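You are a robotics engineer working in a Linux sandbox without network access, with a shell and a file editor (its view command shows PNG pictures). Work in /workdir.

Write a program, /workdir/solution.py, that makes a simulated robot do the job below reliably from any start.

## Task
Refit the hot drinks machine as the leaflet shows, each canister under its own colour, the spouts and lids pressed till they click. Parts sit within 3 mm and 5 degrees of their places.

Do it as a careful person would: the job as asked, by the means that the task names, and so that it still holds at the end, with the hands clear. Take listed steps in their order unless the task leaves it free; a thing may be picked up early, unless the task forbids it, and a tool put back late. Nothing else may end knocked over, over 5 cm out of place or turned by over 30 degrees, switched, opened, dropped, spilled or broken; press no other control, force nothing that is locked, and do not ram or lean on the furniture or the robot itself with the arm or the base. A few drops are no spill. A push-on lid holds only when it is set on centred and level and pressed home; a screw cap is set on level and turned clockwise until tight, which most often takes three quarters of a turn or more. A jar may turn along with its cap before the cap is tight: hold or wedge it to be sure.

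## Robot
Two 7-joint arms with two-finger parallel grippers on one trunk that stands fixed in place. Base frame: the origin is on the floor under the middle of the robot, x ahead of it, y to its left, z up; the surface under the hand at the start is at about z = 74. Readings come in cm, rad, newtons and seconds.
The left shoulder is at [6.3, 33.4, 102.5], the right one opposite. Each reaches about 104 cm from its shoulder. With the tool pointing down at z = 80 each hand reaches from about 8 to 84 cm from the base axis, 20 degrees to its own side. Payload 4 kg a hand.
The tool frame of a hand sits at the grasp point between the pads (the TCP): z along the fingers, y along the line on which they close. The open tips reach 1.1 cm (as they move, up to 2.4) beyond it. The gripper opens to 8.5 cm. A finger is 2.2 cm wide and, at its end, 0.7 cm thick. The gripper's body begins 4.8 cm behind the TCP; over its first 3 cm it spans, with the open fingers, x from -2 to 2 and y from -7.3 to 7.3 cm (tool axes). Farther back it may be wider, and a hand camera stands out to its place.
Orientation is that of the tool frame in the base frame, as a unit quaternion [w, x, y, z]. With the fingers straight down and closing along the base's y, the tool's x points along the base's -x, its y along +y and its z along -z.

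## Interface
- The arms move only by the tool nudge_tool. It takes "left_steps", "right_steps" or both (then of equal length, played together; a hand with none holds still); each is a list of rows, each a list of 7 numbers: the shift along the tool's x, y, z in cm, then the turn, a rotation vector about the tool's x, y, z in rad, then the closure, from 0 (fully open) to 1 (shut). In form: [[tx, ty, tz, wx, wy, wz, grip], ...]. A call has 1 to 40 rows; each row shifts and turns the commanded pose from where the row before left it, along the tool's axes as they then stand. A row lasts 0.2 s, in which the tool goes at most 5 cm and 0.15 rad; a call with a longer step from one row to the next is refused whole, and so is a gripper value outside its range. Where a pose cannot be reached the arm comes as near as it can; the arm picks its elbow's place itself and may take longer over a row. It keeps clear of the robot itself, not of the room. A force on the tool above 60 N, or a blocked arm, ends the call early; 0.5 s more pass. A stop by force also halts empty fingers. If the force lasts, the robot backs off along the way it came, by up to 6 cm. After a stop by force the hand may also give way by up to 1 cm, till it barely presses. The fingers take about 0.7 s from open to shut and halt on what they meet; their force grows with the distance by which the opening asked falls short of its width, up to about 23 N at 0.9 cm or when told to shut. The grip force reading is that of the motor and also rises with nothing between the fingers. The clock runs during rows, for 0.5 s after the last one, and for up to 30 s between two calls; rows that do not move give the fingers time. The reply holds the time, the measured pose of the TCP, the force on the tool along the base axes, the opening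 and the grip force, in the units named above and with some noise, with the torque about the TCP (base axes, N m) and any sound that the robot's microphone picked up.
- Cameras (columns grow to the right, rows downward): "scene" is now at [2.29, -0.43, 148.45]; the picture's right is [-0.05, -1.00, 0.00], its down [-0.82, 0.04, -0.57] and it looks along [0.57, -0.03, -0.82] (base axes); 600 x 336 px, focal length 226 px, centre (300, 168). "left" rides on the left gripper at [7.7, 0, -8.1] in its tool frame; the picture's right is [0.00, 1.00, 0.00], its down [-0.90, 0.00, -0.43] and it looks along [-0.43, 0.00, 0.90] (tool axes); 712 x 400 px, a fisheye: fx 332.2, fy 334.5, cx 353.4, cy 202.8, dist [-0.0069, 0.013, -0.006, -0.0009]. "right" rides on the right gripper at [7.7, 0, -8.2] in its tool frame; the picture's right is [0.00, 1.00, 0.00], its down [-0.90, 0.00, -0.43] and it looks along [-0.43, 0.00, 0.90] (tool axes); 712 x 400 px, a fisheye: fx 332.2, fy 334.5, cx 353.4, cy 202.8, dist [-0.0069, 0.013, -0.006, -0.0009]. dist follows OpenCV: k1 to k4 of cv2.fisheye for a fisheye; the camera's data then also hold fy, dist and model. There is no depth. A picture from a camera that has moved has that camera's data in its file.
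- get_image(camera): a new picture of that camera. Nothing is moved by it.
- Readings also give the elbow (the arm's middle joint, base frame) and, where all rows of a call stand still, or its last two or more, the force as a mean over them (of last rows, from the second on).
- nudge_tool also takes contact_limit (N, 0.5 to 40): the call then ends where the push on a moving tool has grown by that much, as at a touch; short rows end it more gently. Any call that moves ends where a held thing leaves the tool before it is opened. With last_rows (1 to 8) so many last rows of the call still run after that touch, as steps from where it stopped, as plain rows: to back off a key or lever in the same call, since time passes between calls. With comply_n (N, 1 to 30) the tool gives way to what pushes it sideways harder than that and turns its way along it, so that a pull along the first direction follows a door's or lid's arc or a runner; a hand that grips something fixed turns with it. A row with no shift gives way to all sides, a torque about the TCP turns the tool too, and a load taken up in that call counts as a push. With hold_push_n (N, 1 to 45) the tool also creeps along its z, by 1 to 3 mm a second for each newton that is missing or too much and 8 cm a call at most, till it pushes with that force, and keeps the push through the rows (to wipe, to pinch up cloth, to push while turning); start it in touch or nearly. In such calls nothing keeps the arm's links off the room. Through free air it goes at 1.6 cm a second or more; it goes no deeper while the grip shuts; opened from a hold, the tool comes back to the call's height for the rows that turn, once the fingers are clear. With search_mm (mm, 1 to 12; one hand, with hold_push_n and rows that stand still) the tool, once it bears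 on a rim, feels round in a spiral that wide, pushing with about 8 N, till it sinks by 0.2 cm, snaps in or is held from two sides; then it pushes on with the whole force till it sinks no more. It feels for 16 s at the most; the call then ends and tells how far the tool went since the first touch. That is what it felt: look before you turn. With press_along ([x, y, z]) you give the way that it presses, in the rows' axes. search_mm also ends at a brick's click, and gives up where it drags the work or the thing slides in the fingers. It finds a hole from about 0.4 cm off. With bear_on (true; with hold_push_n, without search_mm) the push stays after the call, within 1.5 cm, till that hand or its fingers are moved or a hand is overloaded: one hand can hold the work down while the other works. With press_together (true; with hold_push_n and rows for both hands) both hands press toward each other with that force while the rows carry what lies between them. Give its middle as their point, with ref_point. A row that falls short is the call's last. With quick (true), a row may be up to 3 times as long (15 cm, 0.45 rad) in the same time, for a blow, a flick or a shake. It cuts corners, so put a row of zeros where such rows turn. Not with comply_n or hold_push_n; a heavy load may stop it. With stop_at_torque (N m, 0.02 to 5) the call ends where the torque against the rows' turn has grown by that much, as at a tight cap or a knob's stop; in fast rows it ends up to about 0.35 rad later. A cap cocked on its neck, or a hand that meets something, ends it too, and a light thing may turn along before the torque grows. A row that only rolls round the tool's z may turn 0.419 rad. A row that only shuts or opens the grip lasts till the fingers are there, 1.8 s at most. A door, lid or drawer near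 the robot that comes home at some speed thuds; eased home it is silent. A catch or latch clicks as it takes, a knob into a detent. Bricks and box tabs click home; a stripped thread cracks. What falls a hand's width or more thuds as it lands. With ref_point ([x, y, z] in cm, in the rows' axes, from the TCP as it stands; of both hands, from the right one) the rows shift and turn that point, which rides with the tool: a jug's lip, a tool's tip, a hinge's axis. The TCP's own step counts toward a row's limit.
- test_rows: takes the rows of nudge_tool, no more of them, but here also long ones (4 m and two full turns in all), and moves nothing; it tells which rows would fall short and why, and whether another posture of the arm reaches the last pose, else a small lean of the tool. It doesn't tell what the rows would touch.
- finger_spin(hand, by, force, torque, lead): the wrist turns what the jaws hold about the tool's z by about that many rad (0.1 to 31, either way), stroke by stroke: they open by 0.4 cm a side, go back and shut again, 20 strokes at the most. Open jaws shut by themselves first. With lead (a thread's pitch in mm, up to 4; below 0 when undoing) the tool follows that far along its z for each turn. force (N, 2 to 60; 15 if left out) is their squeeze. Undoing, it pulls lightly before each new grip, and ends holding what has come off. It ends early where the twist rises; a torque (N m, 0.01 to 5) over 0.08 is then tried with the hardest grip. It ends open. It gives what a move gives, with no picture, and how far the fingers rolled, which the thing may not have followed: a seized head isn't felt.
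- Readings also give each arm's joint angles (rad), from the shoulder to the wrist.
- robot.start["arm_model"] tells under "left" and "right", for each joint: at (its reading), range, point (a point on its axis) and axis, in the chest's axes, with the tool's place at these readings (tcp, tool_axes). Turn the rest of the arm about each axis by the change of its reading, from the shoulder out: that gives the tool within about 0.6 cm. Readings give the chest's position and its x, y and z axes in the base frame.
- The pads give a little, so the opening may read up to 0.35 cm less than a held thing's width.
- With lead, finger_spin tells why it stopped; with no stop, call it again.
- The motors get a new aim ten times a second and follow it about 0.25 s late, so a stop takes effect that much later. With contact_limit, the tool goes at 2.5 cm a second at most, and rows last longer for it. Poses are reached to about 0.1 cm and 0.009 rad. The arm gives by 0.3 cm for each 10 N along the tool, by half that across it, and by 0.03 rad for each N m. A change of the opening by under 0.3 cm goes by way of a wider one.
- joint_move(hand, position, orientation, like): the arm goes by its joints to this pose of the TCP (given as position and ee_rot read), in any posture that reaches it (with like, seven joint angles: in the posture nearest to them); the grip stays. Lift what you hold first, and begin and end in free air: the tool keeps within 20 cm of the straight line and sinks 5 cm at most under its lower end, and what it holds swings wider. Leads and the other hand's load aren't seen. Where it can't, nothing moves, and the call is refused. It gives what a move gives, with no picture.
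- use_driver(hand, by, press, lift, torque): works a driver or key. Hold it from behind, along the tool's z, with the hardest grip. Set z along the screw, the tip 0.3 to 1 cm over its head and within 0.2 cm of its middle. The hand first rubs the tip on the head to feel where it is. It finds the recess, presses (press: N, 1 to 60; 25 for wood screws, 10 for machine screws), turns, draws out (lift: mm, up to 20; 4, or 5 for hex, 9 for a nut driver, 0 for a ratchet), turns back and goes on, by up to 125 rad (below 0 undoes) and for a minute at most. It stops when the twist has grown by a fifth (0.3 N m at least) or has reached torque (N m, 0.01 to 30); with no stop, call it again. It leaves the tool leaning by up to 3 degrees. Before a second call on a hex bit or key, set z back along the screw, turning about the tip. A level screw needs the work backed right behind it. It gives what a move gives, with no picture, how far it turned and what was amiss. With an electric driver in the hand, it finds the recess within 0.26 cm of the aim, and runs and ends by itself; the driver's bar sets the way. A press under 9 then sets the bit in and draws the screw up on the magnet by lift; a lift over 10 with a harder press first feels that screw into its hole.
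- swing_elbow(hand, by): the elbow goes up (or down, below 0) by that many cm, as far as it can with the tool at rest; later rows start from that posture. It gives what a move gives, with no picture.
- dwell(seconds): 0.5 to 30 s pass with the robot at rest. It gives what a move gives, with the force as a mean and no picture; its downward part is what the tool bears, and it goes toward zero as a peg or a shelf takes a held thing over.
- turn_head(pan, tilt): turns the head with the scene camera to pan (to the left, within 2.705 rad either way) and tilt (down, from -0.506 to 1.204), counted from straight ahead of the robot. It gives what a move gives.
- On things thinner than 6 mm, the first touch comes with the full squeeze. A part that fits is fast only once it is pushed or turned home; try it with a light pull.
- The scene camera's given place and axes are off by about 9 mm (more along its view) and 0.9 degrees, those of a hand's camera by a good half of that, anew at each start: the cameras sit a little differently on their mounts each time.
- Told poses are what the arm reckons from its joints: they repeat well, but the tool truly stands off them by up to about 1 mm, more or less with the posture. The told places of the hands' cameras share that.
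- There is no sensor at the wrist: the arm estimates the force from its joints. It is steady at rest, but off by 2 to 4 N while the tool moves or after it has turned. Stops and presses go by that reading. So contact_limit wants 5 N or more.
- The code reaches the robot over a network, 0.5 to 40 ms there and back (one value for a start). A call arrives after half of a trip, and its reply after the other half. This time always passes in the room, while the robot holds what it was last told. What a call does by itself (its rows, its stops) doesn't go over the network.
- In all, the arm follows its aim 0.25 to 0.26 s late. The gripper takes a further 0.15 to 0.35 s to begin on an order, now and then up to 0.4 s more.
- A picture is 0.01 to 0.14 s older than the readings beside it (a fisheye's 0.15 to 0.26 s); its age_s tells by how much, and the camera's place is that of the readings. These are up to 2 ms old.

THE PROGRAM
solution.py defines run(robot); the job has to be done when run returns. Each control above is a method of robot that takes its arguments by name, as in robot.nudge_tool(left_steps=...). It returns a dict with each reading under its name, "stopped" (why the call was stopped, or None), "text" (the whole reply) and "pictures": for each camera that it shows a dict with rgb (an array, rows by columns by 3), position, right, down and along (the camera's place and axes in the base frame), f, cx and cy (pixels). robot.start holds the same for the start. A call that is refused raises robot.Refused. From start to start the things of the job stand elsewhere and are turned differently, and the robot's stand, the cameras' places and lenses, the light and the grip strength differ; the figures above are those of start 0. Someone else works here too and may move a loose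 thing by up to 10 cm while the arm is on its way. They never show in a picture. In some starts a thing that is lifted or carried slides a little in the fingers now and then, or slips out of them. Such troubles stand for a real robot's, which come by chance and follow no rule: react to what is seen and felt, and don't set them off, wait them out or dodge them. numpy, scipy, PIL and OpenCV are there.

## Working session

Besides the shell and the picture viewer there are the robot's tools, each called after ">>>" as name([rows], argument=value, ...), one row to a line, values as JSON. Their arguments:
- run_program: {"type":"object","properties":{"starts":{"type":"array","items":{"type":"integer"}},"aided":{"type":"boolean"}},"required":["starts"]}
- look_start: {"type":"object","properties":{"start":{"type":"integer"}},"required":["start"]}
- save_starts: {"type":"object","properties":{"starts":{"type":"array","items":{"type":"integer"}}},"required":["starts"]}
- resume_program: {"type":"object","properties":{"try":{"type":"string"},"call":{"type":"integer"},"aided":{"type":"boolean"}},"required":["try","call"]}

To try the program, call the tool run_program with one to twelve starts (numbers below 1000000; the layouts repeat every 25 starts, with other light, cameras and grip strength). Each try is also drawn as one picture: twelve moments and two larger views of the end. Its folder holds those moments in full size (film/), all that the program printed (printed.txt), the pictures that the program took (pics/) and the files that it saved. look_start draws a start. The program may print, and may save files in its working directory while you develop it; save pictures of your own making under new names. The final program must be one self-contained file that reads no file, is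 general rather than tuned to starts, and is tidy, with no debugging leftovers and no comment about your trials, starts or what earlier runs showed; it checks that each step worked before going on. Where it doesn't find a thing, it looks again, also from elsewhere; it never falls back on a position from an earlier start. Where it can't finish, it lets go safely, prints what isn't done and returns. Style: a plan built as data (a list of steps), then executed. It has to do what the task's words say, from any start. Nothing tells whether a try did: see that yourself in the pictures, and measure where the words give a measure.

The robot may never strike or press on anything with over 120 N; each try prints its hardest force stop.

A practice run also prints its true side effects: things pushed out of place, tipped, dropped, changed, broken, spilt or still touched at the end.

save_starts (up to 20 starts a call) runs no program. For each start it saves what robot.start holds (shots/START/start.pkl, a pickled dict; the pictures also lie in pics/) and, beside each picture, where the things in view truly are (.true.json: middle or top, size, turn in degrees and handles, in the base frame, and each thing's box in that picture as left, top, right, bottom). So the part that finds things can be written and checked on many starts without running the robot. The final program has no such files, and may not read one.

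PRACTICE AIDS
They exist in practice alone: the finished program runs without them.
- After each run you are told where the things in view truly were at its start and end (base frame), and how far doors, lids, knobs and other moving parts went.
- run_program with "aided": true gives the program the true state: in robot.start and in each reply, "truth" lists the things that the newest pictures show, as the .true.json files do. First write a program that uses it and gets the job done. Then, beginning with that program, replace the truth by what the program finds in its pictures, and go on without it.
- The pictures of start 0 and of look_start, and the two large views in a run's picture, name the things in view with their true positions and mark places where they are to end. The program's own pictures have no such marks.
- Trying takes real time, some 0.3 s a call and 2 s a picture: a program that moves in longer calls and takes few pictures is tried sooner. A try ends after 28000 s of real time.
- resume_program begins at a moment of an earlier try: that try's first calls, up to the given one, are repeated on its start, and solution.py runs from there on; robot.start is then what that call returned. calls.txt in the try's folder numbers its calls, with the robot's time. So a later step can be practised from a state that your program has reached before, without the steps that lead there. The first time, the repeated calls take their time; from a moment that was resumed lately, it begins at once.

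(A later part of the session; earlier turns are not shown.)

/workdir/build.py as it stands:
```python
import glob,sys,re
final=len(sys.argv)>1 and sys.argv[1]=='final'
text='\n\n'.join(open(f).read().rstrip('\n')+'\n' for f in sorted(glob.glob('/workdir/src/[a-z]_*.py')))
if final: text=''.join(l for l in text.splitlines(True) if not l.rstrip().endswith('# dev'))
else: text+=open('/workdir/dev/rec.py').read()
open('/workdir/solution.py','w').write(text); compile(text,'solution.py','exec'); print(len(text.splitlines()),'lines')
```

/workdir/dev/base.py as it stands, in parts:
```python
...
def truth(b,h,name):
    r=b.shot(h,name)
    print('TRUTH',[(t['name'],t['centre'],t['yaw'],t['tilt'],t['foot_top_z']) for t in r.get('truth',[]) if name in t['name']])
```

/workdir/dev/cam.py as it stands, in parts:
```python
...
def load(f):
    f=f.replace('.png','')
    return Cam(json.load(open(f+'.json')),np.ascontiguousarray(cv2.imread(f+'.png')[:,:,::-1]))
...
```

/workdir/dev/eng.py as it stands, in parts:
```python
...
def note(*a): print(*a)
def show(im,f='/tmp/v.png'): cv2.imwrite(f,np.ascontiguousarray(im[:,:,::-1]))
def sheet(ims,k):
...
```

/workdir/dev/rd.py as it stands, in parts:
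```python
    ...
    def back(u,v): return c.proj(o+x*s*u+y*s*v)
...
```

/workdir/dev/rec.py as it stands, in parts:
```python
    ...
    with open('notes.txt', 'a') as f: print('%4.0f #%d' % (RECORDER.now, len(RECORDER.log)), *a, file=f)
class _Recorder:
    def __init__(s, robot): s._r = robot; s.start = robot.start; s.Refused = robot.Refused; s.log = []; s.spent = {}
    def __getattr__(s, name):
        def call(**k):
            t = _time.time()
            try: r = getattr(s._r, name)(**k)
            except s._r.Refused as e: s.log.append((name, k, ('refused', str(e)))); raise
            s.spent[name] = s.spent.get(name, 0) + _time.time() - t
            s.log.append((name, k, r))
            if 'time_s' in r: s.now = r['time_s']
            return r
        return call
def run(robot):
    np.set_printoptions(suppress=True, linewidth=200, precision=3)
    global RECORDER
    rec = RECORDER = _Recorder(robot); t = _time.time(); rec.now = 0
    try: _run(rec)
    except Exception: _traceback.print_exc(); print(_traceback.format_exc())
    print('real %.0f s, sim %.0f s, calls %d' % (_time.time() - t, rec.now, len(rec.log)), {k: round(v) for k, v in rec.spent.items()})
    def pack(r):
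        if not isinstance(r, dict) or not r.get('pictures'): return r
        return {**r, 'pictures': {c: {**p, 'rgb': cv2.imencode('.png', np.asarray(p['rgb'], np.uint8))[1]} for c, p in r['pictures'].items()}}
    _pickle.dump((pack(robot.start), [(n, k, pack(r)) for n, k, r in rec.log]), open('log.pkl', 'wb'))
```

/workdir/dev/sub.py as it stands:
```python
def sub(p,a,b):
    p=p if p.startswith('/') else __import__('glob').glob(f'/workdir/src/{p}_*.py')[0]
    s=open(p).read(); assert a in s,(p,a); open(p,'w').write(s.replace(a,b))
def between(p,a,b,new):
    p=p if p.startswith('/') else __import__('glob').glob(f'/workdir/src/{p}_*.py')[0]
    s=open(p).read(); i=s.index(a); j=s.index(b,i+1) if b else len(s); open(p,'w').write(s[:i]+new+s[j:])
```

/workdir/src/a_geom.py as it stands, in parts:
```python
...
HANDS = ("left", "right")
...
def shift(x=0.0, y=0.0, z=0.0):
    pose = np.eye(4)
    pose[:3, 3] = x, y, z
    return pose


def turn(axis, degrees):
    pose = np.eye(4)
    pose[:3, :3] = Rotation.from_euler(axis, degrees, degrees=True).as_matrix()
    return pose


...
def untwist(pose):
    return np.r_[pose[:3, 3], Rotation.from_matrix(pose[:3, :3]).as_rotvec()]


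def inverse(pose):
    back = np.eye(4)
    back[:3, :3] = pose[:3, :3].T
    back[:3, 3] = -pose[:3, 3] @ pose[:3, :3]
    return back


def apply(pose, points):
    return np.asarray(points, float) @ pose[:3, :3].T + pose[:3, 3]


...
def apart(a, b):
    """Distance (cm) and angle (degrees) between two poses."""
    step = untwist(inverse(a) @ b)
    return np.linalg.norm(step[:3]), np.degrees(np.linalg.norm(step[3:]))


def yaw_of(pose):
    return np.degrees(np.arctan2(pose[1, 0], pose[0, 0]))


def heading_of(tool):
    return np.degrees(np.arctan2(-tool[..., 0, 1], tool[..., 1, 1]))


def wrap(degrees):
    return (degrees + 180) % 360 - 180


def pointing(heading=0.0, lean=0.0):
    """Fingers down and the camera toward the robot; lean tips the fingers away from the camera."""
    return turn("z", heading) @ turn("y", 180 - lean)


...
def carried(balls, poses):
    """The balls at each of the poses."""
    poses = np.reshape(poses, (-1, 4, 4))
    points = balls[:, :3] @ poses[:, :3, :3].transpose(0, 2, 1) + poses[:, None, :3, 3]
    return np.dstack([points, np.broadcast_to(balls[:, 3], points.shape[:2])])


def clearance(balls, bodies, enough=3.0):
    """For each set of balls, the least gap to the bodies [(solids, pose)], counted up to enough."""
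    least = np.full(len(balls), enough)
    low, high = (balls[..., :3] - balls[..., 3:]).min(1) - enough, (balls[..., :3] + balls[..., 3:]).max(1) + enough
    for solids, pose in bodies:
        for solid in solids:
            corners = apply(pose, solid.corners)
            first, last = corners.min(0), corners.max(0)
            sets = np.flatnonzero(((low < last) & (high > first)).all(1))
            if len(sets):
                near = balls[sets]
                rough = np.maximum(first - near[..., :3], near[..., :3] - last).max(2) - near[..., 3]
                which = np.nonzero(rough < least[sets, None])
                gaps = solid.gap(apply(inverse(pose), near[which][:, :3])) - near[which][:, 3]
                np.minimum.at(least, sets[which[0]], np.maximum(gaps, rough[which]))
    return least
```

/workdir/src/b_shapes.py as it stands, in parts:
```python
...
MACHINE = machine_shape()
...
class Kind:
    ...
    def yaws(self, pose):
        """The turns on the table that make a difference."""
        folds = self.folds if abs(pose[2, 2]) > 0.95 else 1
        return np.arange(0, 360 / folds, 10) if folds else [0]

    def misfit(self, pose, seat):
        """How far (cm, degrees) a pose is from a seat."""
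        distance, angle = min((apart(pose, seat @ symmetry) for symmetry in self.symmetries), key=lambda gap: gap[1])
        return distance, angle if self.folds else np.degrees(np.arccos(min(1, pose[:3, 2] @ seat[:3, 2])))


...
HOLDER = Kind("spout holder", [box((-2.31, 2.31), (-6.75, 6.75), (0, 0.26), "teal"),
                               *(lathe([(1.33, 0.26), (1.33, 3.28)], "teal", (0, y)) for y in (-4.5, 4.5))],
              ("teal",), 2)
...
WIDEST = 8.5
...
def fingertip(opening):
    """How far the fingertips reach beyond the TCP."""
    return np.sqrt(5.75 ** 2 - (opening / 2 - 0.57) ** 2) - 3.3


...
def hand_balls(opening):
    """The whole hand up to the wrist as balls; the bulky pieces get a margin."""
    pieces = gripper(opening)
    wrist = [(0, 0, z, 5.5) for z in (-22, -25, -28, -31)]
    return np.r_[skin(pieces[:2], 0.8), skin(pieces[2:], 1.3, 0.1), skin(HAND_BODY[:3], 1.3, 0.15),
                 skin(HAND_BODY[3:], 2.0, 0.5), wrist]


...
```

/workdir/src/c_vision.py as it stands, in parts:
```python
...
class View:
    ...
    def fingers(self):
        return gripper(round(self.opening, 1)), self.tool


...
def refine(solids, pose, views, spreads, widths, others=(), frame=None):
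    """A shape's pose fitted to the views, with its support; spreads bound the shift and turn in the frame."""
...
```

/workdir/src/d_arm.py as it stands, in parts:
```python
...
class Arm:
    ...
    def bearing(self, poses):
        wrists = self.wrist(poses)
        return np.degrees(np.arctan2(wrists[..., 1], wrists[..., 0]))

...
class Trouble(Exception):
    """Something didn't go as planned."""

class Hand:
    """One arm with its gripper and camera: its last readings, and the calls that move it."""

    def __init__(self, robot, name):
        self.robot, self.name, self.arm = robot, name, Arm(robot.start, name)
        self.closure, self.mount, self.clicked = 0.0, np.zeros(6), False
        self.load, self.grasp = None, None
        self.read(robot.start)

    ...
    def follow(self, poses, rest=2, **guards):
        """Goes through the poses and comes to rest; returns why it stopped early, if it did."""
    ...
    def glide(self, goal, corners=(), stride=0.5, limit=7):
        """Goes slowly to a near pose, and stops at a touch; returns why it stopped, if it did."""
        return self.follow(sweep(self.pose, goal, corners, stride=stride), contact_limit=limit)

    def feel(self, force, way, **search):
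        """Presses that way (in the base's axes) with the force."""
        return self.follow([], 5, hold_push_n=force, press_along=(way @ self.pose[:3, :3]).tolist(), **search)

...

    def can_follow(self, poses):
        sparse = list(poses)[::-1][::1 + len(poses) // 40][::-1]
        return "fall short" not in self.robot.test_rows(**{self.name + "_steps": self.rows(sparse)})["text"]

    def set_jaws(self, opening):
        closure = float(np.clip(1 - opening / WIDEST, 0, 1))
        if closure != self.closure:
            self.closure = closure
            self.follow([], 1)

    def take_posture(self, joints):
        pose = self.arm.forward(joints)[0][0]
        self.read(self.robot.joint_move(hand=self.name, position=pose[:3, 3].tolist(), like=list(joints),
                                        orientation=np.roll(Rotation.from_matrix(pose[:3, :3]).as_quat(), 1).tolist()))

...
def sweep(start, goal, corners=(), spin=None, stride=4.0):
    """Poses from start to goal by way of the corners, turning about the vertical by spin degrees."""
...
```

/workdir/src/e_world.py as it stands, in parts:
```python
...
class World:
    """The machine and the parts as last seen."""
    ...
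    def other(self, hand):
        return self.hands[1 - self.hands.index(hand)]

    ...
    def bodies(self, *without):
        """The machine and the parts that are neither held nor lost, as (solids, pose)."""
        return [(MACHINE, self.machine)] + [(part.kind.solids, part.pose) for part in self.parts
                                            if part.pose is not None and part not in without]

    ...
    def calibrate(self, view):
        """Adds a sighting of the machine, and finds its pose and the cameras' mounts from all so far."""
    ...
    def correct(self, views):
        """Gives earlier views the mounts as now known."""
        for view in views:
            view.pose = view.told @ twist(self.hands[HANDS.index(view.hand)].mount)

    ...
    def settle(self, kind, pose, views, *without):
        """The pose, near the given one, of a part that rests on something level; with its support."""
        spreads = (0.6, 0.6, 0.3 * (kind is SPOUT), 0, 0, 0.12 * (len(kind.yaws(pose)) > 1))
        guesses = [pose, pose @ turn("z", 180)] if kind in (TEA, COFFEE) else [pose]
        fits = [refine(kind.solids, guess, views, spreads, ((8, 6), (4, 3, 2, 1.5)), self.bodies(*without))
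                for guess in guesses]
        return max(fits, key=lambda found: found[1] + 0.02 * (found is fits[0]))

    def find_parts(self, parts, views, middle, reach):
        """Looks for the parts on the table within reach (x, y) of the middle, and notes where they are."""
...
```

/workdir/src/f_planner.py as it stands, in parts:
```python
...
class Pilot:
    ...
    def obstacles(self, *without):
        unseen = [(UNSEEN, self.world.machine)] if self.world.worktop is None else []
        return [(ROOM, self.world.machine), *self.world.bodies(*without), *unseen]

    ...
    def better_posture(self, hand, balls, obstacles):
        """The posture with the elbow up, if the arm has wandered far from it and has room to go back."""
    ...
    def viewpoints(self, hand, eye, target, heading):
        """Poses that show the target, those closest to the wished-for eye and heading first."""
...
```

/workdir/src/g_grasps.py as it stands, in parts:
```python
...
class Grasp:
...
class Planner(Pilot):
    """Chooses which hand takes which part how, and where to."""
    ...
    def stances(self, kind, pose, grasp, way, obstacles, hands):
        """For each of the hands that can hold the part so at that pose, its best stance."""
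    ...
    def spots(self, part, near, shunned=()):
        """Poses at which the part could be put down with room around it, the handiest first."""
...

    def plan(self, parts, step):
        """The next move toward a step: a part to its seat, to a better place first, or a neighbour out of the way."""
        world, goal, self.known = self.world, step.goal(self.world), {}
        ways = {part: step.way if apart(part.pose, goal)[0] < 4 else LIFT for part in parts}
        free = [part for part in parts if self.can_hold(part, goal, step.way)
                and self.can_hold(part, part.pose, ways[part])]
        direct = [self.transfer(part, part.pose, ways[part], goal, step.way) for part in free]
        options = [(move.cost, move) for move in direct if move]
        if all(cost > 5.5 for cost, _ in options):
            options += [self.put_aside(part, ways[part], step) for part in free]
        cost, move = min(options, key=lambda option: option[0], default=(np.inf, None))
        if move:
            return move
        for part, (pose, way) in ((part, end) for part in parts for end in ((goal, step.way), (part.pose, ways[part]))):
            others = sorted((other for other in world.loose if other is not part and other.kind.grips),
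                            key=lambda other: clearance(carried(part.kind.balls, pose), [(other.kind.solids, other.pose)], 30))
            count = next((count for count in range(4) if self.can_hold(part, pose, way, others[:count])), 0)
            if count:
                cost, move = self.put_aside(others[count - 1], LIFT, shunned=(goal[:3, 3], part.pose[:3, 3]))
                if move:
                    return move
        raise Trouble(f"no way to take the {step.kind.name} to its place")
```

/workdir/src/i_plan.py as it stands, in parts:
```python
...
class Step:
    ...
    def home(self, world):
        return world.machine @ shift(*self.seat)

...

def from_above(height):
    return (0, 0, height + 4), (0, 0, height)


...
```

```bash
cd /workdir/dev && export OMP_NUM_THREADS=1 && (timeout 3000 python3 plantest.py > /tmp/plan.txt 2>&1 &) ; sleep 5; cat > /workdir/src/h_job.py <<'E'
# ---------------------------------------------------------------- doing the job

# Where each hand looks first: eye and target in the machine's frame, and heading; mirrored for the right hand.
SURVEY = [((-16, 24, 40), (-2, 22, 0), 0), ((-19, 3, 29), (0, 0, 11), 0), ((-14, -15, 24), (0, 0, 14), 55),
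          ((2, 5, 48), (5, 17, 0), 90), ((22, 25, 44), (10, 22, 0), 180)]
# Where they look for what is still missing.
SECOND_LOOK = [((28, 27, 36), (31, 12, 0), -90), ((8, 22, 30), (12, 16, 0), -90), ((-20, 0, 26), (-8, 0, 0), 0),
               ((-8, 34, 34), (-2, 36, 0), 0), ((12, 34, 34), (22, 34, 0), 0)]
DOWN = np.array([0, 0, -1.0])


class Job:
    """Carries out the plan's steps, checking each."""

    def __init__(self, robot, plan):
        self.robot = robot
        self.hands = [Hand(robot, name) for name in HANDS]
        self.world = World(self.hands, [HOLDER] + [step.kind for step in plan])
        self.planner = Planner(self.world)

    # ------------------------------------------------------------ getting about

    def travel(self, hand, goal):
        """Takes the hand to the goal along a free way; False if there is none."""
        planner, balls = self.planner, hand.balls()
        posture = planner.better_posture(hand, balls, planner.obstacles())
        if posture is not None:
            note("posture", hand.joints, posture)  # dev
            hand.take_posture(posture)
        routes = planner.routes(hand, hand.pose, hand.joints, goal, balls, planner.obstacles(), self.world.other(hand))
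        for poses, _ in itertools.islice(routes, 4):
            if hand.can_follow(poses):
                stopped = hand.follow(poses, 3)
                note("travel", hand.name, len(poses), np.round(apart(hand.pose, goal), 2), stopped)  # dev
                if stopped:
                    raise Trouble(stopped)
                return True
            note("cannot follow")  # dev
        return False

    def reach(self, stance, goal):
        if not self.travel(stance.hand, goal) or apart(stance.hand.pose, goal)[0] > 1.5:
            self.planner.failures.append((stance.hand.name, stance.tool))
            raise Trouble(f"no free way for the {stance.hand.name} hand")

    def park(self, hand):
        spot = shift(28, 66 * hand.arm.side, 110)
        if np.linalg.norm(hand.pose[:3, 3] - spot[:3, 3]) > 5:
            roll = np.clip(hand.arm.roll(hand.pose, hand.joints), -150, 150)
            for share in (1, 0.6, 0):
                if self.travel(hand, spot @ pointing(hand.arm.bearing(spot) + share * roll - 180)):
                    return
            raise Trouble(f"no free way for the {hand.name} hand")

    def back_off(self, hand, depth=HOVER):
        goal = hand.pose @ shift(0, 0, -depth)
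        hand.follow(sweep(hand.pose, hand.pose @ shift(0, 0, -min(2, depth)), stride=0.7).tolist()
                    + sweep(hand.pose @ shift(0, 0, -min(2, depth)), goal, stride=1.7).tolist())

    # ------------------------------------------------------------ looking

    def look(self, hand, eye, target, heading):
        self.park(self.world.other(hand))
        for pose in itertools.islice(self.planner.viewpoints(hand, eye, target, heading), 3):
            if self.travel(hand, pose):
                return hand.view()
        return None

    def tour(self, stations):
        """The views from the stations, first with one hand and then, mirrored, with the other."""
        machine = self.world.machine
        for hand in self.hands:
            mirror = np.array([1, hand.arm.side, 1])
            for eye, target, heading in stations:
                view = self.look(hand, *apply(machine, mirror * [eye, target]), yaw_of(machine) + heading * hand.arm.side)
                if view:
                    yield view

    def find_machine(self):
        views = [hand.view(self.robot.start) for hand in self.hands]
        for hand, (heading, lean) in itertools.product(self.hands, ((0, 20), (-30, 10), (30, 10), (0, 35))):
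            if any(self.world.find_machine(view) for view in views):
                return views
            hand.follow(sweep(hand.pose, shift(*hand.pose[:3, 3]) @ pointing(heading, lean)))
            views = [hand.view()]
        raise Trouble("the machine is nowhere to be seen")

    def survey(self):
        world, views = self.world, []
        for view in itertools.chain(self.find_machine(), itertools.chain.from_iterable(map(self.tour, [SURVEY]))):
            views.append(view)
            world.calibrate(view)
        world.correct(views)
        note("machine", world.machine[:3, 3], yaw_of(world.machine), [hand.mount for hand in self.hands])  # dev
        self.search(world.parts, views)
        corners = [part.pose[:2, 3] for part in world.loose] + list(apply(world.machine, MACHINE[0].corners)[:, :2])
        world.worktop = ConvexHull(corners).equations

    def search(self, parts, views=()):
        """Finds the parts that are missing anywhere on the table, looking from more places if need be."""
        world, views = self.world, list(views)
        more = self.tour(SECOND_LOOK if views else [SURVEY[0], SURVEY[3], SURVEY[4], *SECOND_LOOK])
        while True:
            world.find_parts(parts, views, apply(world.machine, (8, -3, 0)), (36, 52))
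            if all(part.pose is not None or not part.kind.grips for part in parts):
                return
            new = list(itertools.islice(more, 2))
            if not new:
                return
            views += new

    def observe(self, hand, target):
        """Takes a picture, finds the target's exact place in it and follows up parts that have been moved."""
        world, view = self.world, hand.view()
        for part in sorted(world.loose, key=lambda part: part is not target):
            before = part.pose
            pose, share, count = world.settle(part.kind, before, [view], part)
            if part is target:  # dev
                note("observe", part.kind.name, round(share, 2), count, np.round(untwist(inverse(before) @ pose), 2), truth(part.kind, pose))  # dev
            if share > 0.55 and (part is target or apart(before, pose)[0] > 1):
                part.pose = pose
            elif share < 0.4 and count > 40 or part is target:
                part.pose = None
                world.find_parts([part], [view], before[:3, 3], (18, 18))
                note("moved?", part.kind.name, round(share, 2), count, np.round(before[:3, 3], 1), part.pose is not None)  # dev
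                if part.pose is None and part is not target:
                    part.pose = before

    def register(self, hand):
        """A picture whose place is corrected by the machine's edges in it."""
        world, view = self.world, hand.view()
        seen, share, count = refine(MACHINE, world.machine, [view], (0.1, 0.1, 0.1, 0.004, 0.004, 0.004),
                                    ((5, 3, 2, 1.5),), world.bodies()[1:] + hand.carrying(), view.pose)
        fix = world.machine @ inverse(seen) if share > 0.5 and count > 40 else np.eye(4)
        note("register", round(share, 2), count, np.round(untwist(inverse(shift(*hand.pose[:3, 3])) @ fix @ shift(*hand.pose[:3, 3])), 3))  # dev
        view.pose, view.tool = fix @ view.pose, fix @ view.tool
        return view

    def check_load(self, hand, view):
        """Finds how the part sits in the fingers now; True if it has slid."""
        kind, grasp = hand.load.kind, hand.grasp
        expected = view.tool @ inverse(grasp.tool)
        frame = shift(*apply(expected, grasp.point))
        frame[:3, :3] = view.tool[:3, :3]
        firm, loose = (refine(kind.solids, expected, [view], spreads, widths, self.world.bodies(), frame)
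                       for spreads, widths in (((0.04, 0.06, 0.04, 0.01, 0.015, 0.015), ((5, 3, 2, 1.5),)),
                                               ((0.5, 0.1, 0.5, 0.04, 0.15, 0.06), ((22, 16, 11), (8, 5, 3), (2, 1.5)))))
        slid = loose[1] > firm[1] + 0.08
        pose, share, count = loose if slid else firm
        note("load", kind.name, count, "firm %.2f" % firm[1], np.round(untwist(inverse(frame) @ firm[0] @ inverse(expected) @ frame), 2), "loose %.2f" % loose[1], np.round(untwist(inverse(frame) @ loose[0] @ inverse(expected) @ frame), 2), truth(kind, pose))  # dev
        if share < 0.4:
            raise Trouble(f"the {kind.name} isn't in the fingers as it should be")
        hand.grasp = Grasp(inverse(pose) @ view.tool, grasp.point, grasp.width)
        return slid and np.any(np.array(apart(expected, pose)) > (0.4, 4))

    # ------------------------------------------------------------ handling

    def pick_up(self, part, stance):
        world, hand, grasp = self.world, stance.hand, stance.grasp
        hold = inverse(part.pose) @ stance.tool
        self.park(world.other(hand))
        hand.set_jaws(stance.opening)
        self.reach(stance, stance.tool @ shift(0, 0, -HOVER))
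        self.observe(hand, part)
        if part.pose is None or np.any(np.array(apart(part.pose @ hold, stance.tool)) > (1.0, 8)):
            raise Trouble(f"the {part.kind.name} has been moved")
        tool = part.pose @ hold
        if not self.planner.is_free(part, tool, stance.opening):
            raise Trouble(f"no room for the fingers at the {part.kind.name}")
        if hand.glide(tool, [apply(tool, (0, 0, -3.5))]):
            self.planner.failures.append((hand.name, tool))
            raise Trouble(f"the fingers met something at the {part.kind.name}")
        hand.set_jaws(0)
        note("grip", hand.name, part.kind.name, hand.opening, hand.force)  # dev
        if abs(hand.opening - grasp.width) > 0.45:
            raise Trouble(f"the fingers missed the {part.kind.name}")
        view, pose = hand.view(), tool @ inverse(grasp.tool)
        frame = shift(*apply(pose, grasp.point)) @ turn("z", heading_of(tool))
        pose, share, count = refine(part.kind.solids, pose, [view], (0.1, 0.2, 0, 0, 0, 0.04 * (len(part.kind.yaws(pose)) > 1)),
                                    ((10, 6), (4, 3, 2, 1.5)), world.bodies(part), frame)
        note("held", round(share, 2), count, np.round(untwist(inverse(frame) @ pose @ grasp.tool @ inverse(tool) @ frame), 2), truth(part.kind, pose))  # dev
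        hand.load, hand.grasp, part.pose = part, Grasp(inverse(pose) @ hand.pose, grasp.point, grasp.width), None
        way = stance.way[::-1] @ inverse(stance.tool) @ hand.pose
        stopped = hand.glide(way[-1], way[:-1, :3, 3], limit=12)
        if stopped:
            raise Trouble(stopped)

    def aim(self, hand, step, goal):
        """Looks at the held part and its seat; returns the tool's pose at which it sits there."""
        world, view = self.world, self.register(hand)
        if self.check_load(hand, view):
            raise Slid
        base = next((part for part in world.parts if step and part.step and part.kind is step.onto
                     and abs(part.step.seat[1] - step.seat[1]) < 1), None)
        if base:
            held = [(hand.load.kind.solids, view.tool @ inverse(hand.grasp.tool))]
            pose, share, count = refine(base.kind.solids, base.pose, [view], (0.05, 0.1, 0, 0, 0, 0.01 * bool(base.kind.folds)),
                                        ((5, 3, 2, 1.5),), world.bodies(base) + held)
            note("base", base.kind.name, round(share, 2), count, np.round(pose[:3, 3] - base.pose[:3, 3], 2), truth(base.kind, pose))  # dev
            base.pose = pose if share > 0.5 else base.pose
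            goal = base.pose @ inverse(base.step.home(world)) @ goal
        return hand.pose @ inverse(view.tool) @ goal @ hand.grasp.tool

    def set_in(self, hand, stance, step, careful):
        """From just over the seat, lowers the part and presses it home; True if it got there."""
        raised = shift(*stance.way[-1, :3, 3] - stance.tool[:3, 3])
        tool = self.aim(hand, step, stance.part)
        for _ in range(3):
            if hand.glide(raised @ tool):
                return False
            last, tool = tool, self.aim(hand, step, stance.part)
            note("aim", np.round(tool[:3, 3] - stance.tool[:3, 3], 2), np.round(apart(last, tool), 2))  # dev
            if apart(last, tool)[0] < 0.2:
                break
        hand.clicked = False
        hand.glide(shift(0, 0, -0.6) @ tool, [tool[:3, 3] + raised[:3, 3] * (0, 0, 0.7) + raised[:3, 3] * (0, 0, 0)], 0.2, 6)
        note("touch", np.round(hand.pose[:3, 3] - tool[:3, 3], 2), hand.force, hand.clicked)  # dev
        if not step.slides:
            hand.glide(shift(0, 0, -1.0) @ tool, (), 0.1, 14)
            note("press", np.round(hand.pose[:3, 3] - tool[:3, 3], 2), hand.force, hand.clicked)  # dev
        if careful and hand.pose[2, 3] - tool[2, 3] > 0.3 and not hand.clicked:
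            hand.feel(12, DOWN, search_mm=3)
            note("felt", np.round(hand.pose[:3, 3] - tool[:3, 3], 2), hand.force, hand.clicked)  # dev
        if hand.clicked if step.clicks else hand.pose[2, 3] - tool[2, 3] < 0.3:
            return True
        hand.glide(raised @ tool, limit=15)
        return False

    def let_go(self, hand, opening, pose):
        """Opens the fingers, leaving the part at about that pose, and draws the hand back."""
        part = hand.load
        hand.set_jaws(opening)
        part.pose, hand.load = pose, None
        self.back_off(hand)

    def deliver(self, move, step):
        """Takes the held part to its place; True if that is the step's seat and it went in."""
        hand, part, stance = move.pick.hand, move.part, move.place
        for attempt in range(5):
            try:
                self.reach(stance, stance.way[0] @ inverse(stance.grasp.tool) @ hand.grasp.tool)
                if not move.final:
                    if self.check_load(hand, hand.view()):
                        raise Slid
                    break
                for pose in stance.way[1:-1]:
                    hand.glide(pose @ inverse(stance.grasp.tool) @ hand.grasp.tool)
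                if self.set_in(hand, stance, step, attempt > 0):
                    self.let_go(hand, stance.opening, step.home(self.world) @ shift(-step.slides))
                    return True
            except Slid:
                note("slid")  # dev
            hand.glide(stance.way[0] @ inverse(stance.grasp.tool) @ hand.grasp.tool, stance.way[:0:-1, :3, 3], limit=12)
            stance = self.planner.restance(hand, stance.part, step.way if move.final else LIFT)
            if stance is None:
                raise Trouble(f"the {part.kind.name} can't be set down as it is held")
        else:
            raise Trouble(f"the {part.kind.name} doesn't go in")
        self.put_down(hand, stance)
        return False

    def put_down(self, hand, stance):
        tool = stance.part @ hand.grasp.tool
        hand.glide(shift(0, 0, 1) @ tool)
        hand.glide(shift(0, 0, -0.7) @ tool, (), 0.2, 5)
        part = hand.load
        self.let_go(hand, stance.opening, stance.part)
        self.observe(hand, part)

    def push_home(self, part, step):
        world = self.world
        stance = self.planner.pusher(part, step)
        hand = stance.hand
        self.park(world.other(hand))
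        hand.set_jaws(0)
        self.reach(stance, stance.way[0])
        hand.glide(stance.way[-1], stance.way[1:-1, :3, 3])
        forward = world.machine[:3, 0]
        hand.glide(shift(*0.8 * forward) @ stance.tool, (), 0.3, 8)
        note("pushed", np.round(hand.pose[:3, 3] - stance.tool[:3, 3], 2), hand.force)  # dev
        part.pose = step.home(world)
        hand.glide(shift(*-1.5 * forward) @ hand.pose)
        hand.set_jaws(WIDEST)
        self.back_off(hand)
        return hand

    def inspect(self, hand, part, step):
        """Looks at a part that should be in its seat, and notes whether it is."""
        world, view = self.world, self.register(hand)
        kind, others = part.kind, world.bodies(part)
        level = refine(kind.solids, part.pose, [view], (0.3, 0.3, 0, 0, 0, 0.04 * bool(kind.folds)), ((12, 8, 5), (3, 2, 1.5)), others)
        free = refine(kind.solids, level[0], [view], (0.4, 0.4, 0.4, 0.1, 0.1, 0.04 * bool(kind.folds)), ((12, 8, 5), (3, 2, 1.5)), others)
        part.pose, share, count = free if free[1] > level[1] + 0.15 else level
        distance, angle = kind.misfit(part.pose, step.home(world))
        note("inspect", kind.name, count, "level %.2f" % level[1], np.round(untwist(inverse(step.home(world)) @ level[0]), 2), "free %.2f" % free[1], np.round(untwist(inverse(step.home(world)) @ free[0]), 2), truth(kind, part.pose))  # dev
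        if share < 0.4:
            part.pose = None
        elif distance < 0.33 and angle < 4.5:
            part.step = step

    def recover(self):
        """After a trouble: sets down what a hand still holds, and draws the fingers back."""
        for hand in self.hands:
            if hand.load:
                raise NotImplementedError
            if self.planner.is_hemmed_in(hand):
                hand.set_jaws(min(WIDEST, hand.opening + 1.2))
                self.back_off(hand)

    def fit(self, step):
        world = self.world
        for _ in range(10):
            parts = [part for part in world.parts if part.kind is step.kind and part.step is None]
            try:
                if all(part.pose is None for part in parts):
                    self.search(parts)
                parts = [part for part in parts if part.pose is not None]
                if not parts:
                    raise Missing
                part = parts[0]
                if step.slides and step.is_under_way(world, part.pose):
                    self.inspect(self.push_home(part, step), part, step)
                else:
                    move = self.planner.plan(parts, step)
                    part = move.part
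                    note("move", part.kind.name, move.pick.hand.name, move.final, "%.1f" % move.cost, *["%d/%d" % (heading_of(s.tool), np.degrees(np.arctan2(-s.tool[2, 0], -s.tool[2, 2]))) for s in (move.pick, move.place)], move.pick.grasp.width, move.pick.opening, move.place.opening)  # dev
                    self.pick_up(part, move.pick)
                    if self.deliver(move, step):
                        self.inspect(move.pick.hand, part, step)
            except Trouble as trouble:
                print(f"{step.kind.name}: {trouble}")
                note("TROUBLE", trouble)  # dev
                self.recover()
            if any(part.step is step for part in world.parts):
                return True
        return False
E
sleep 400; cat /tmp/plan.txt
```

```text
0: [43s]
multiprocessing.pool.RemoteTraceback: 
"""
Traceback (most recent call last):
  File "/workdir/dev/plantest.py", line 16, in run1
    try: m=P.plan(parts,step)
           ~~~~~~^^^^^^^^^^^^
  File "/workdir/src/g_grasps.py", line 209, in plan
    options += [self.put_aside(part, ways[part], step) for part in free]
                ~~~~~~~~~~~~~~^^^^^^^^^^^^^^^^^^^^^^^^
  File "/workdir/src/g_grasps.py", line 180, in put_aside
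    for spot in self.spots(part, near, shunned):
                ~~~~~~~~~~^^^^^^^^^^^^^^^^^^^^^
  File "/workdir/src/g_grasps.py", line 166, in spots
    room -= np.hypot(*kind.balls[:, :2].T).max()
numpy._core._exceptions._UFuncOutputCastingError: Cannot cast ufunc 'subtract' output from dtype('float64') to dtype('int64') with casting rule 'same_kind'
"""

The above exception was the direct cause of the following exception:

Traceback (most recent call last):
  File "/workdir/dev/plantest.py", line 25, in <module>
    for o in Pool(2).imap(run1,[int(a) for a in sys.argv[1:] if a!='-v'] or range(25)): print(o,flush=True)
             ~~~~~~~~~~~~^^^^^^^^^^^^^^^^^^^^^^^^^^^^^^^^^^^^^^^^^^^^^^^^^^^^^^^^^^^^^
numpy._core._exceptions._UFuncOutputCastingError: Cannot cast ufunc 'subtract' output from dtype('float64') to dtype('int64') with casting rule 'same_kind'
```

```bash
cd /workdir/dev && export OMP_NUM_THREADS=1 && python3 - <<'E'
from sub import *
sub('a','least = np.full(len(balls), enough)','least = np.full(len(balls), float(enough))')
sub('d','''class Hand:''','''class Slid(Exception):
    """The held part has moved in the fingers."""


class Hand:''')
sub('d','''    def can_follow(self''','''    def carrying(self):
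        return [(self.load.kind.solids, self.pose @ inverse(self.grasp.tool))] if self.load else []

    def can_follow(self''')
sub('g','''    def plan(self, parts, step):''','''    def is_free(self, part, tool, opening):
        """Whether the open hand can go to that pose at a part without meeting anything else."""
        path = tool @ np.array([shift(0, 0, -depth) for depth in (0, 1.5, 3.5)])
        return clearance(carried(hand_balls(round(min(opening, WIDEST), 1)), path), self.obstacles(part)).min() > -0.05

    def is_hemmed_in(self, hand):
        return clearance(carried(hand.balls(), hand.pose), self.obstacles())[0] < 1

    def restance(self, hand, pose, way):
        """The stance at which the hand sets down its load as it holds it now."""
        return self.stances(hand.load.kind, pose, hand.grasp, way, self.obstacles(), [hand]).get(hand)

    def pusher(self, part, step):
        """The stance at which shut fingers have pushed a part home by its front."""
        front, options = part.kind.balls[:, 0].min(), []
        way = ((-step.slides - 3.5, 0, 5), (-step.slides - 2, 0, 0.3), (-step.slides - 1.2, 0, 0))
        for lean in (20, 28, 36, 44):
            tips = shift(front - 1.1 * np.cos(np.radians(lean)), 0, 1.5) @ pointing(0, lean)
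            push = Grasp(tips @ shift(0, 0, -fingertip(0)), (front, 0, 1.5), 0)
            options += self.stances(part.kind, step.home(self.world), push, way, self.obstacles(part), self.world.hands).values()
        if not options:
            raise Trouble(f"no way to push the {part.kind.name} home")
        return min(options, key=lambda stance: stance.cost)

    def plan(self, parts, step):''')
between('h','    def back_off','    # ------------------------------------------------------------ looking','''    def back_off(self, hand):
        hand.follow([hand.pose @ shift(0, 0, -depth) for depth in (0.5, 1.1, 2, 3.5, 5.3, HOVER)])

''')
sub('h','itertools.chain.from_iterable(map(self.tour, [SURVEY]))):','self.tour(SURVEY)):')
sub('h','''        machine = self.world.machine
        for hand in self.hands:
            mirror = np.array([1, hand.arm.side, 1])
''','''        for hand in self.hands:
            mirror, machine = np.array([1, hand.arm.side, 1]), self.world.machine
''')
sub('h','[tool[:3, 3] + raised[:3, 3] * (0, 0, 0.7) + raised[:3, 3] * (0, 0, 0)]','[tool[:3, 3] + (0, 0, 0.9 * raised[2, 3])]')
sub('h','''            if hand.load:
                raise NotImplementedError
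''','''            if hand.load:
                self.unload(hand)
''')
sub('h','''    def recover(self):''','''    def still_holds(self, hand):
        hand.follow([], 2)
        try:
            return hand.opening > hand.grasp.width - 0.6 and self.check_load(hand, hand.view()) is not None
        except Trouble:
            return hand.opening > 0.6

    def unload(self, hand):
        """Puts what the hand holds on a free spot of the table; looks for it if it has fallen."""
        part = hand.load
        for spot in itertools.islice(self.planner.spots(part, hand.pose[:3, 3]), 40):
            if not self.still_holds(hand):
                break
            stance = self.planner.restance(hand, spot, LIFT)
            try:
                if stance and self.travel(hand, stance.way[0]):
                    self.put_down(hand, stance)
                    return
            except Trouble as trouble:
                print(f"{part.kind.name}: {trouble}")
        hand.load = None
        hand.set_jaws(WIDEST)
        self.observe(hand, None)
        self.world.find_parts([part], [hand.view()], hand.pose[:3, 3], (25, 25))

    def recover(self):''')
sub('h','''                    raise Missing
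''','''                    return False
''')
sub('i','''

def from_above''','''
    def is_under_way(self, world, pose):
        """Whether a part at that pose stands in line with the seat, so that a push takes it home."""
        x = apply(inverse(self.home(world)), pose[:3, 3])[0]
        distance, angle = self.kind.misfit(pose, self.home(world) @ shift(x))
        return -self.slides - 1.5 < x < 1 and distance < 0.7 and angle < 6


def from_above''')
between('i','def run(robot)',None,'''def run(robot):
    job = Job(robot, PLAN)
    job.survey()
    for step in PLAN:
        if not job.fit(step):
            print("not done:", step.kind.name)
            break
    for hand in job.hands:
        job.park(hand)
''')
sub('h','''                if self.set_in(hand, stance, step, attempt > 0):
''','''                if self.set_in(hand, stance, step, attempt > 0):
''')
sub('h','''        if share < 0.4:
            part.pose = None
''','''        if share < 0.4:
            part.pose = None
''')
sub('/workdir/dev/rec.py','''class _Recorder:''','''_NAMES = {'drip tray':'drip tray','drip grille':'grille','whipper spout':'spout','mixing funnel':'funnel','steam trap':'steam trap','tea canister':'tea canister','coffee canister':'coffee canister','powder chute':'chute','canister lid':'lid','spout holder':'spout holder'}
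def truth(kind, pose):
    best = None
    c = apply(pose, (-1.35 * ('canister' in kind.name) + 1.2 * (kind.name == 'chute'), 0, {'drip tray':1.3,'grille':1,'spout':2.3,'funnel':2.2,'steam trap':.9,'chute':2.2,'lid':1.25}.get(kind.name, 5.25)))
    for t in RECORDER.truth:
        if _NAMES.get(t['name']) == kind.name:
            d = c - t['centre']
            if best is None or np.linalg.norm(d) < np.linalg.norm(best[0]): best = d, t
    if best is None: return ''
    return 'ERR %.2f %.2f %.2f yaw %.0f tilt %d' % (*best[0], wrap((yaw_of(pose) - best[1]['yaw'] - 90) * kind.folds) / max(1, kind.folds), best[1]['tilt'])
class _Recorder:
    truth = []''')
sub('/workdir/dev/rec.py',"            if 'time_s' in r: s.now","            if name == 'get_image': s.truth = r.get('truth') or []\n            if 'time_s' in r: s.now")
sub('/workdir/dev/eng.py',"def show(im","def truth(*a): return ''\ndef show(im")
E
cd .. && python3 build.py && cd dev && (timeout 3000 python3 plantest.py > /tmp/plan.txt 2>&1 &)
```

```text
1725 lines
```

>>> run_program(starts=[0,2], aided=true)

```text
start 0: the program ran to its end; ended at 273 s after 123 calls; force stops 0; side effects: none; picture: runs/012_start0/film.png
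truly, at the start (base frame, cm): mixing funnel middle [56.1, -19.3, 76.2], turned -81.0 degrees; steam trap middle [47.0, -14.6, 74.9], turned -129.0 degrees; tea canister middle [63.7, 20.4, 79.2], turned 73.0 degrees; powder chute middle [39.2, 8.8, 76.2], turned 141.0 degrees; mixing funnel middle [56.7, -28.2, 76.2], turned -84.0 degrees; steam trap middle [47.2, -30.9, 74.9], turned -86.0 degrees; coffee canister middle [46.9, 16.7, 79.2], turned 92.0 degrees; powder chute middle [52.6, 30.2, 76.2], turned -3.0 degrees; drip tray middle [37.2, -23.9, 75.3], turned -88.0 degrees; drip grille middle [36.8, -4.3, 75.0], turned 91.0 degrees; whipper spout middle [66.8, -37.8, 76.3], turned 114.0 degrees; canister lid middle [40.1, 27.9, 75.2], turned -16.0 degrees; whipper spout middle [47.1, -38.9, 76.3], turned -94.0 degrees; canister lid middle [77.2, 34.3, 75.2], turned 82.0 degrees
truly, at the end (base frame, cm): mixing funnel middle [56.1, -19.3, 76.2], turned -81.0 degrees; steam trap middle [47.0, -14.6, 74.9], turned -129.0 degrees; tea canister middle [63.7, 20.4, 79.2], turned 73.0 degrees; powder chute middle [39.2, 8.8, 76.2], turned 141.0 degrees; mixing funnel middle [56.7, -28.2, 76.2], turned -84.0 degrees; steam trap middle [47.2, -30.9, 74.9], turned -86.0 degrees; coffee canister middle [46.9, 16.7, 79.2], turned 92.0 degrees; powder chute middle [52.6, 30.2, 76.2], turned -3.0 degrees; drip tray middle [49.7, -0.1, 76.5], turned 90.0 degrees; drip grille middle [49.9, 0.0, 78.5], turned 90.0 degrees; whipper spout middle [66.8, -37.8, 76.3], turned 114.0 degrees; canister lid middle [40.1, 27.9, 75.2], turned -16.0 degrees; whipper spout middle [47.1, -38.9, 76.3], turned -94.0 degrees; canister lid middle [77.2, 34.3, 75.2], turned 82.0 degrees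; peanut bar middle [41.5, -58.5, 74.8], turned 5.0 degrees; snack box left front ear middle [38.1, -76.5, 74.1], turned to -0.0 degrees (shut 90.0, open 0.0)
truly, parts that move: snack box left front ear turns from 90 (shut) to 0 (open) degrees: -0 at the start, -0 to -0 on the way, -0 at the end
drip tray: the fingers met something at the drip tray
drip tray: the drip tray has been moved
grille: no way to take the grille to its place
grille: no way to take the grille to its place
grille: no way to take the grille to its place
grille: no way to take the grille to its place
grille: no way to take the grille to its place
grille: no way to take the grille to its place
grille: no way to take the grille to its place
grille: no way to take the grille to its place
grille: no way to take the grille to its place
not done: grille
real 222 s, sim 273 s, calls 123 {'test_rows': 9, 'nudge_tool': 100, 'get_image': 33, 'joint_move': 16}

start 2: the program ran to its end; ended at 384 s after 176 calls; force stops 0; side effects: none; picture: runs/012_start2/film.png
truly, at the start (base frame, cm): mixing funnel middle [45.8, 0.8, 76.2], turned 16.0 degrees; steam trap middle [36.7, -3.8, 74.9], turned -94.0 degrees; tea canister middle [61.4, 30.8, 79.2], turned 80.0 degrees; powder chute middle [27.9, 25.2, 76.2], turned -163.0 degrees; mixing funnel middle [57.9, -22.3, 76.2], turned -69.0 degrees; steam trap middle [38.7, -16.5, 74.9], turned -77.0 degrees; coffee canister middle [63.7, 41.5, 79.2], turned -98.0 degrees; powder chute middle [43.5, 47.5, 76.2], turned 91.0 degrees; drip tray middle [27.7, -8.5, 75.3], turned -87.0 degrees; drip grille middle [28.5, 10.6, 75.0], turned -97.0 degrees; whipper spout middle [60.5, -2.4, 76.3], turned -98.0 degrees; canister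 lid middle [38.5, 34.3, 75.2], turned -96.0 degrees; whipper spout middle [60.9, -9.4, 76.3], turned -176.0 degrees; canister lid middle [28.8, 45.1, 75.2], turned 20.0 degrees; spout holder middle [55.0, -7.5, 75.7], turned -90.0 degrees
truly, at the end (base frame, cm): mixing funnel middle [45.8, 0.8, 76.2], turned 16.0 degrees; steam trap middle [36.7, -3.8, 74.9], turned -94.0 degrees; tea canister middle [61.4, 30.8, 79.2], turned 80.0 degrees; powder chute middle [26.6, 25.1, 75.6], turned 176.0 degrees; mixing funnel middle [57.9, -22.3, 76.2], turned -69.0 degrees; steam trap middle [38.7, -16.5, 74.9], turned -77.0 degrees; coffee canister middle [63.7, 41.5, 79.2], turned -98.0 degrees; powder chute middle [43.5, 47.5, 76.2], turned 91.0 degrees; drip tray middle [39.6, 15.0, 76.5], turned 90.0 degrees; drip grille middle [39.7, 15.0, 78.4], turned -89.0 degrees; whipper spout middle [60.5, -2.4, 76.3], turned -98.0 degrees; canister lid middle [38.5, 34.3, 75.2], turned -96.0 degrees; whipper spout middle [60.9, -9.4, 76.3], turned -176.0 degrees; canister lid middle [28.8, 45.1, 75.2], turned 20.0 degrees; snack box left front ear middle [28.1, -61.5, 74.1], turned to -0.0 degrees (shut 90.0, open 0.0); snack box front wall middle [28.0, -75.0, 74.1], turned to 0.0 degrees (shut 90.0, open 0.0)
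truly, parts that move: snack box left front ear turns from 90 (shut) to 0 (open) degrees: -0 at the start, -0 to -0 on the way, -0 at the end; snack box front wall turns from 90 (shut) to 0 (open) degrees: 0 at the start, 0 to 0 on the way, 0 at the end; snack box left outer wall turns from 90 (shut) to 0 (open) degrees: 0 at the start, 0 to 0 on the way, 0 at the end
grille: the grille can't be set down as it is held
grille: the grille has been moved
grille: the grille has been moved
grille: no way to take the grille to its place
grille: no way to take the grille to its place
grille: no way to take the grille to its place
grille: no way to take the grille to its place
grille: no way to take the grille to its place
grille: no way to take the grille to its place
not done: grille
real 290 s, sim 384 s, calls 176 {'test_rows': 10, 'nudge_tool': 143, 'joint_move': 24, 'get_image': 47}
```

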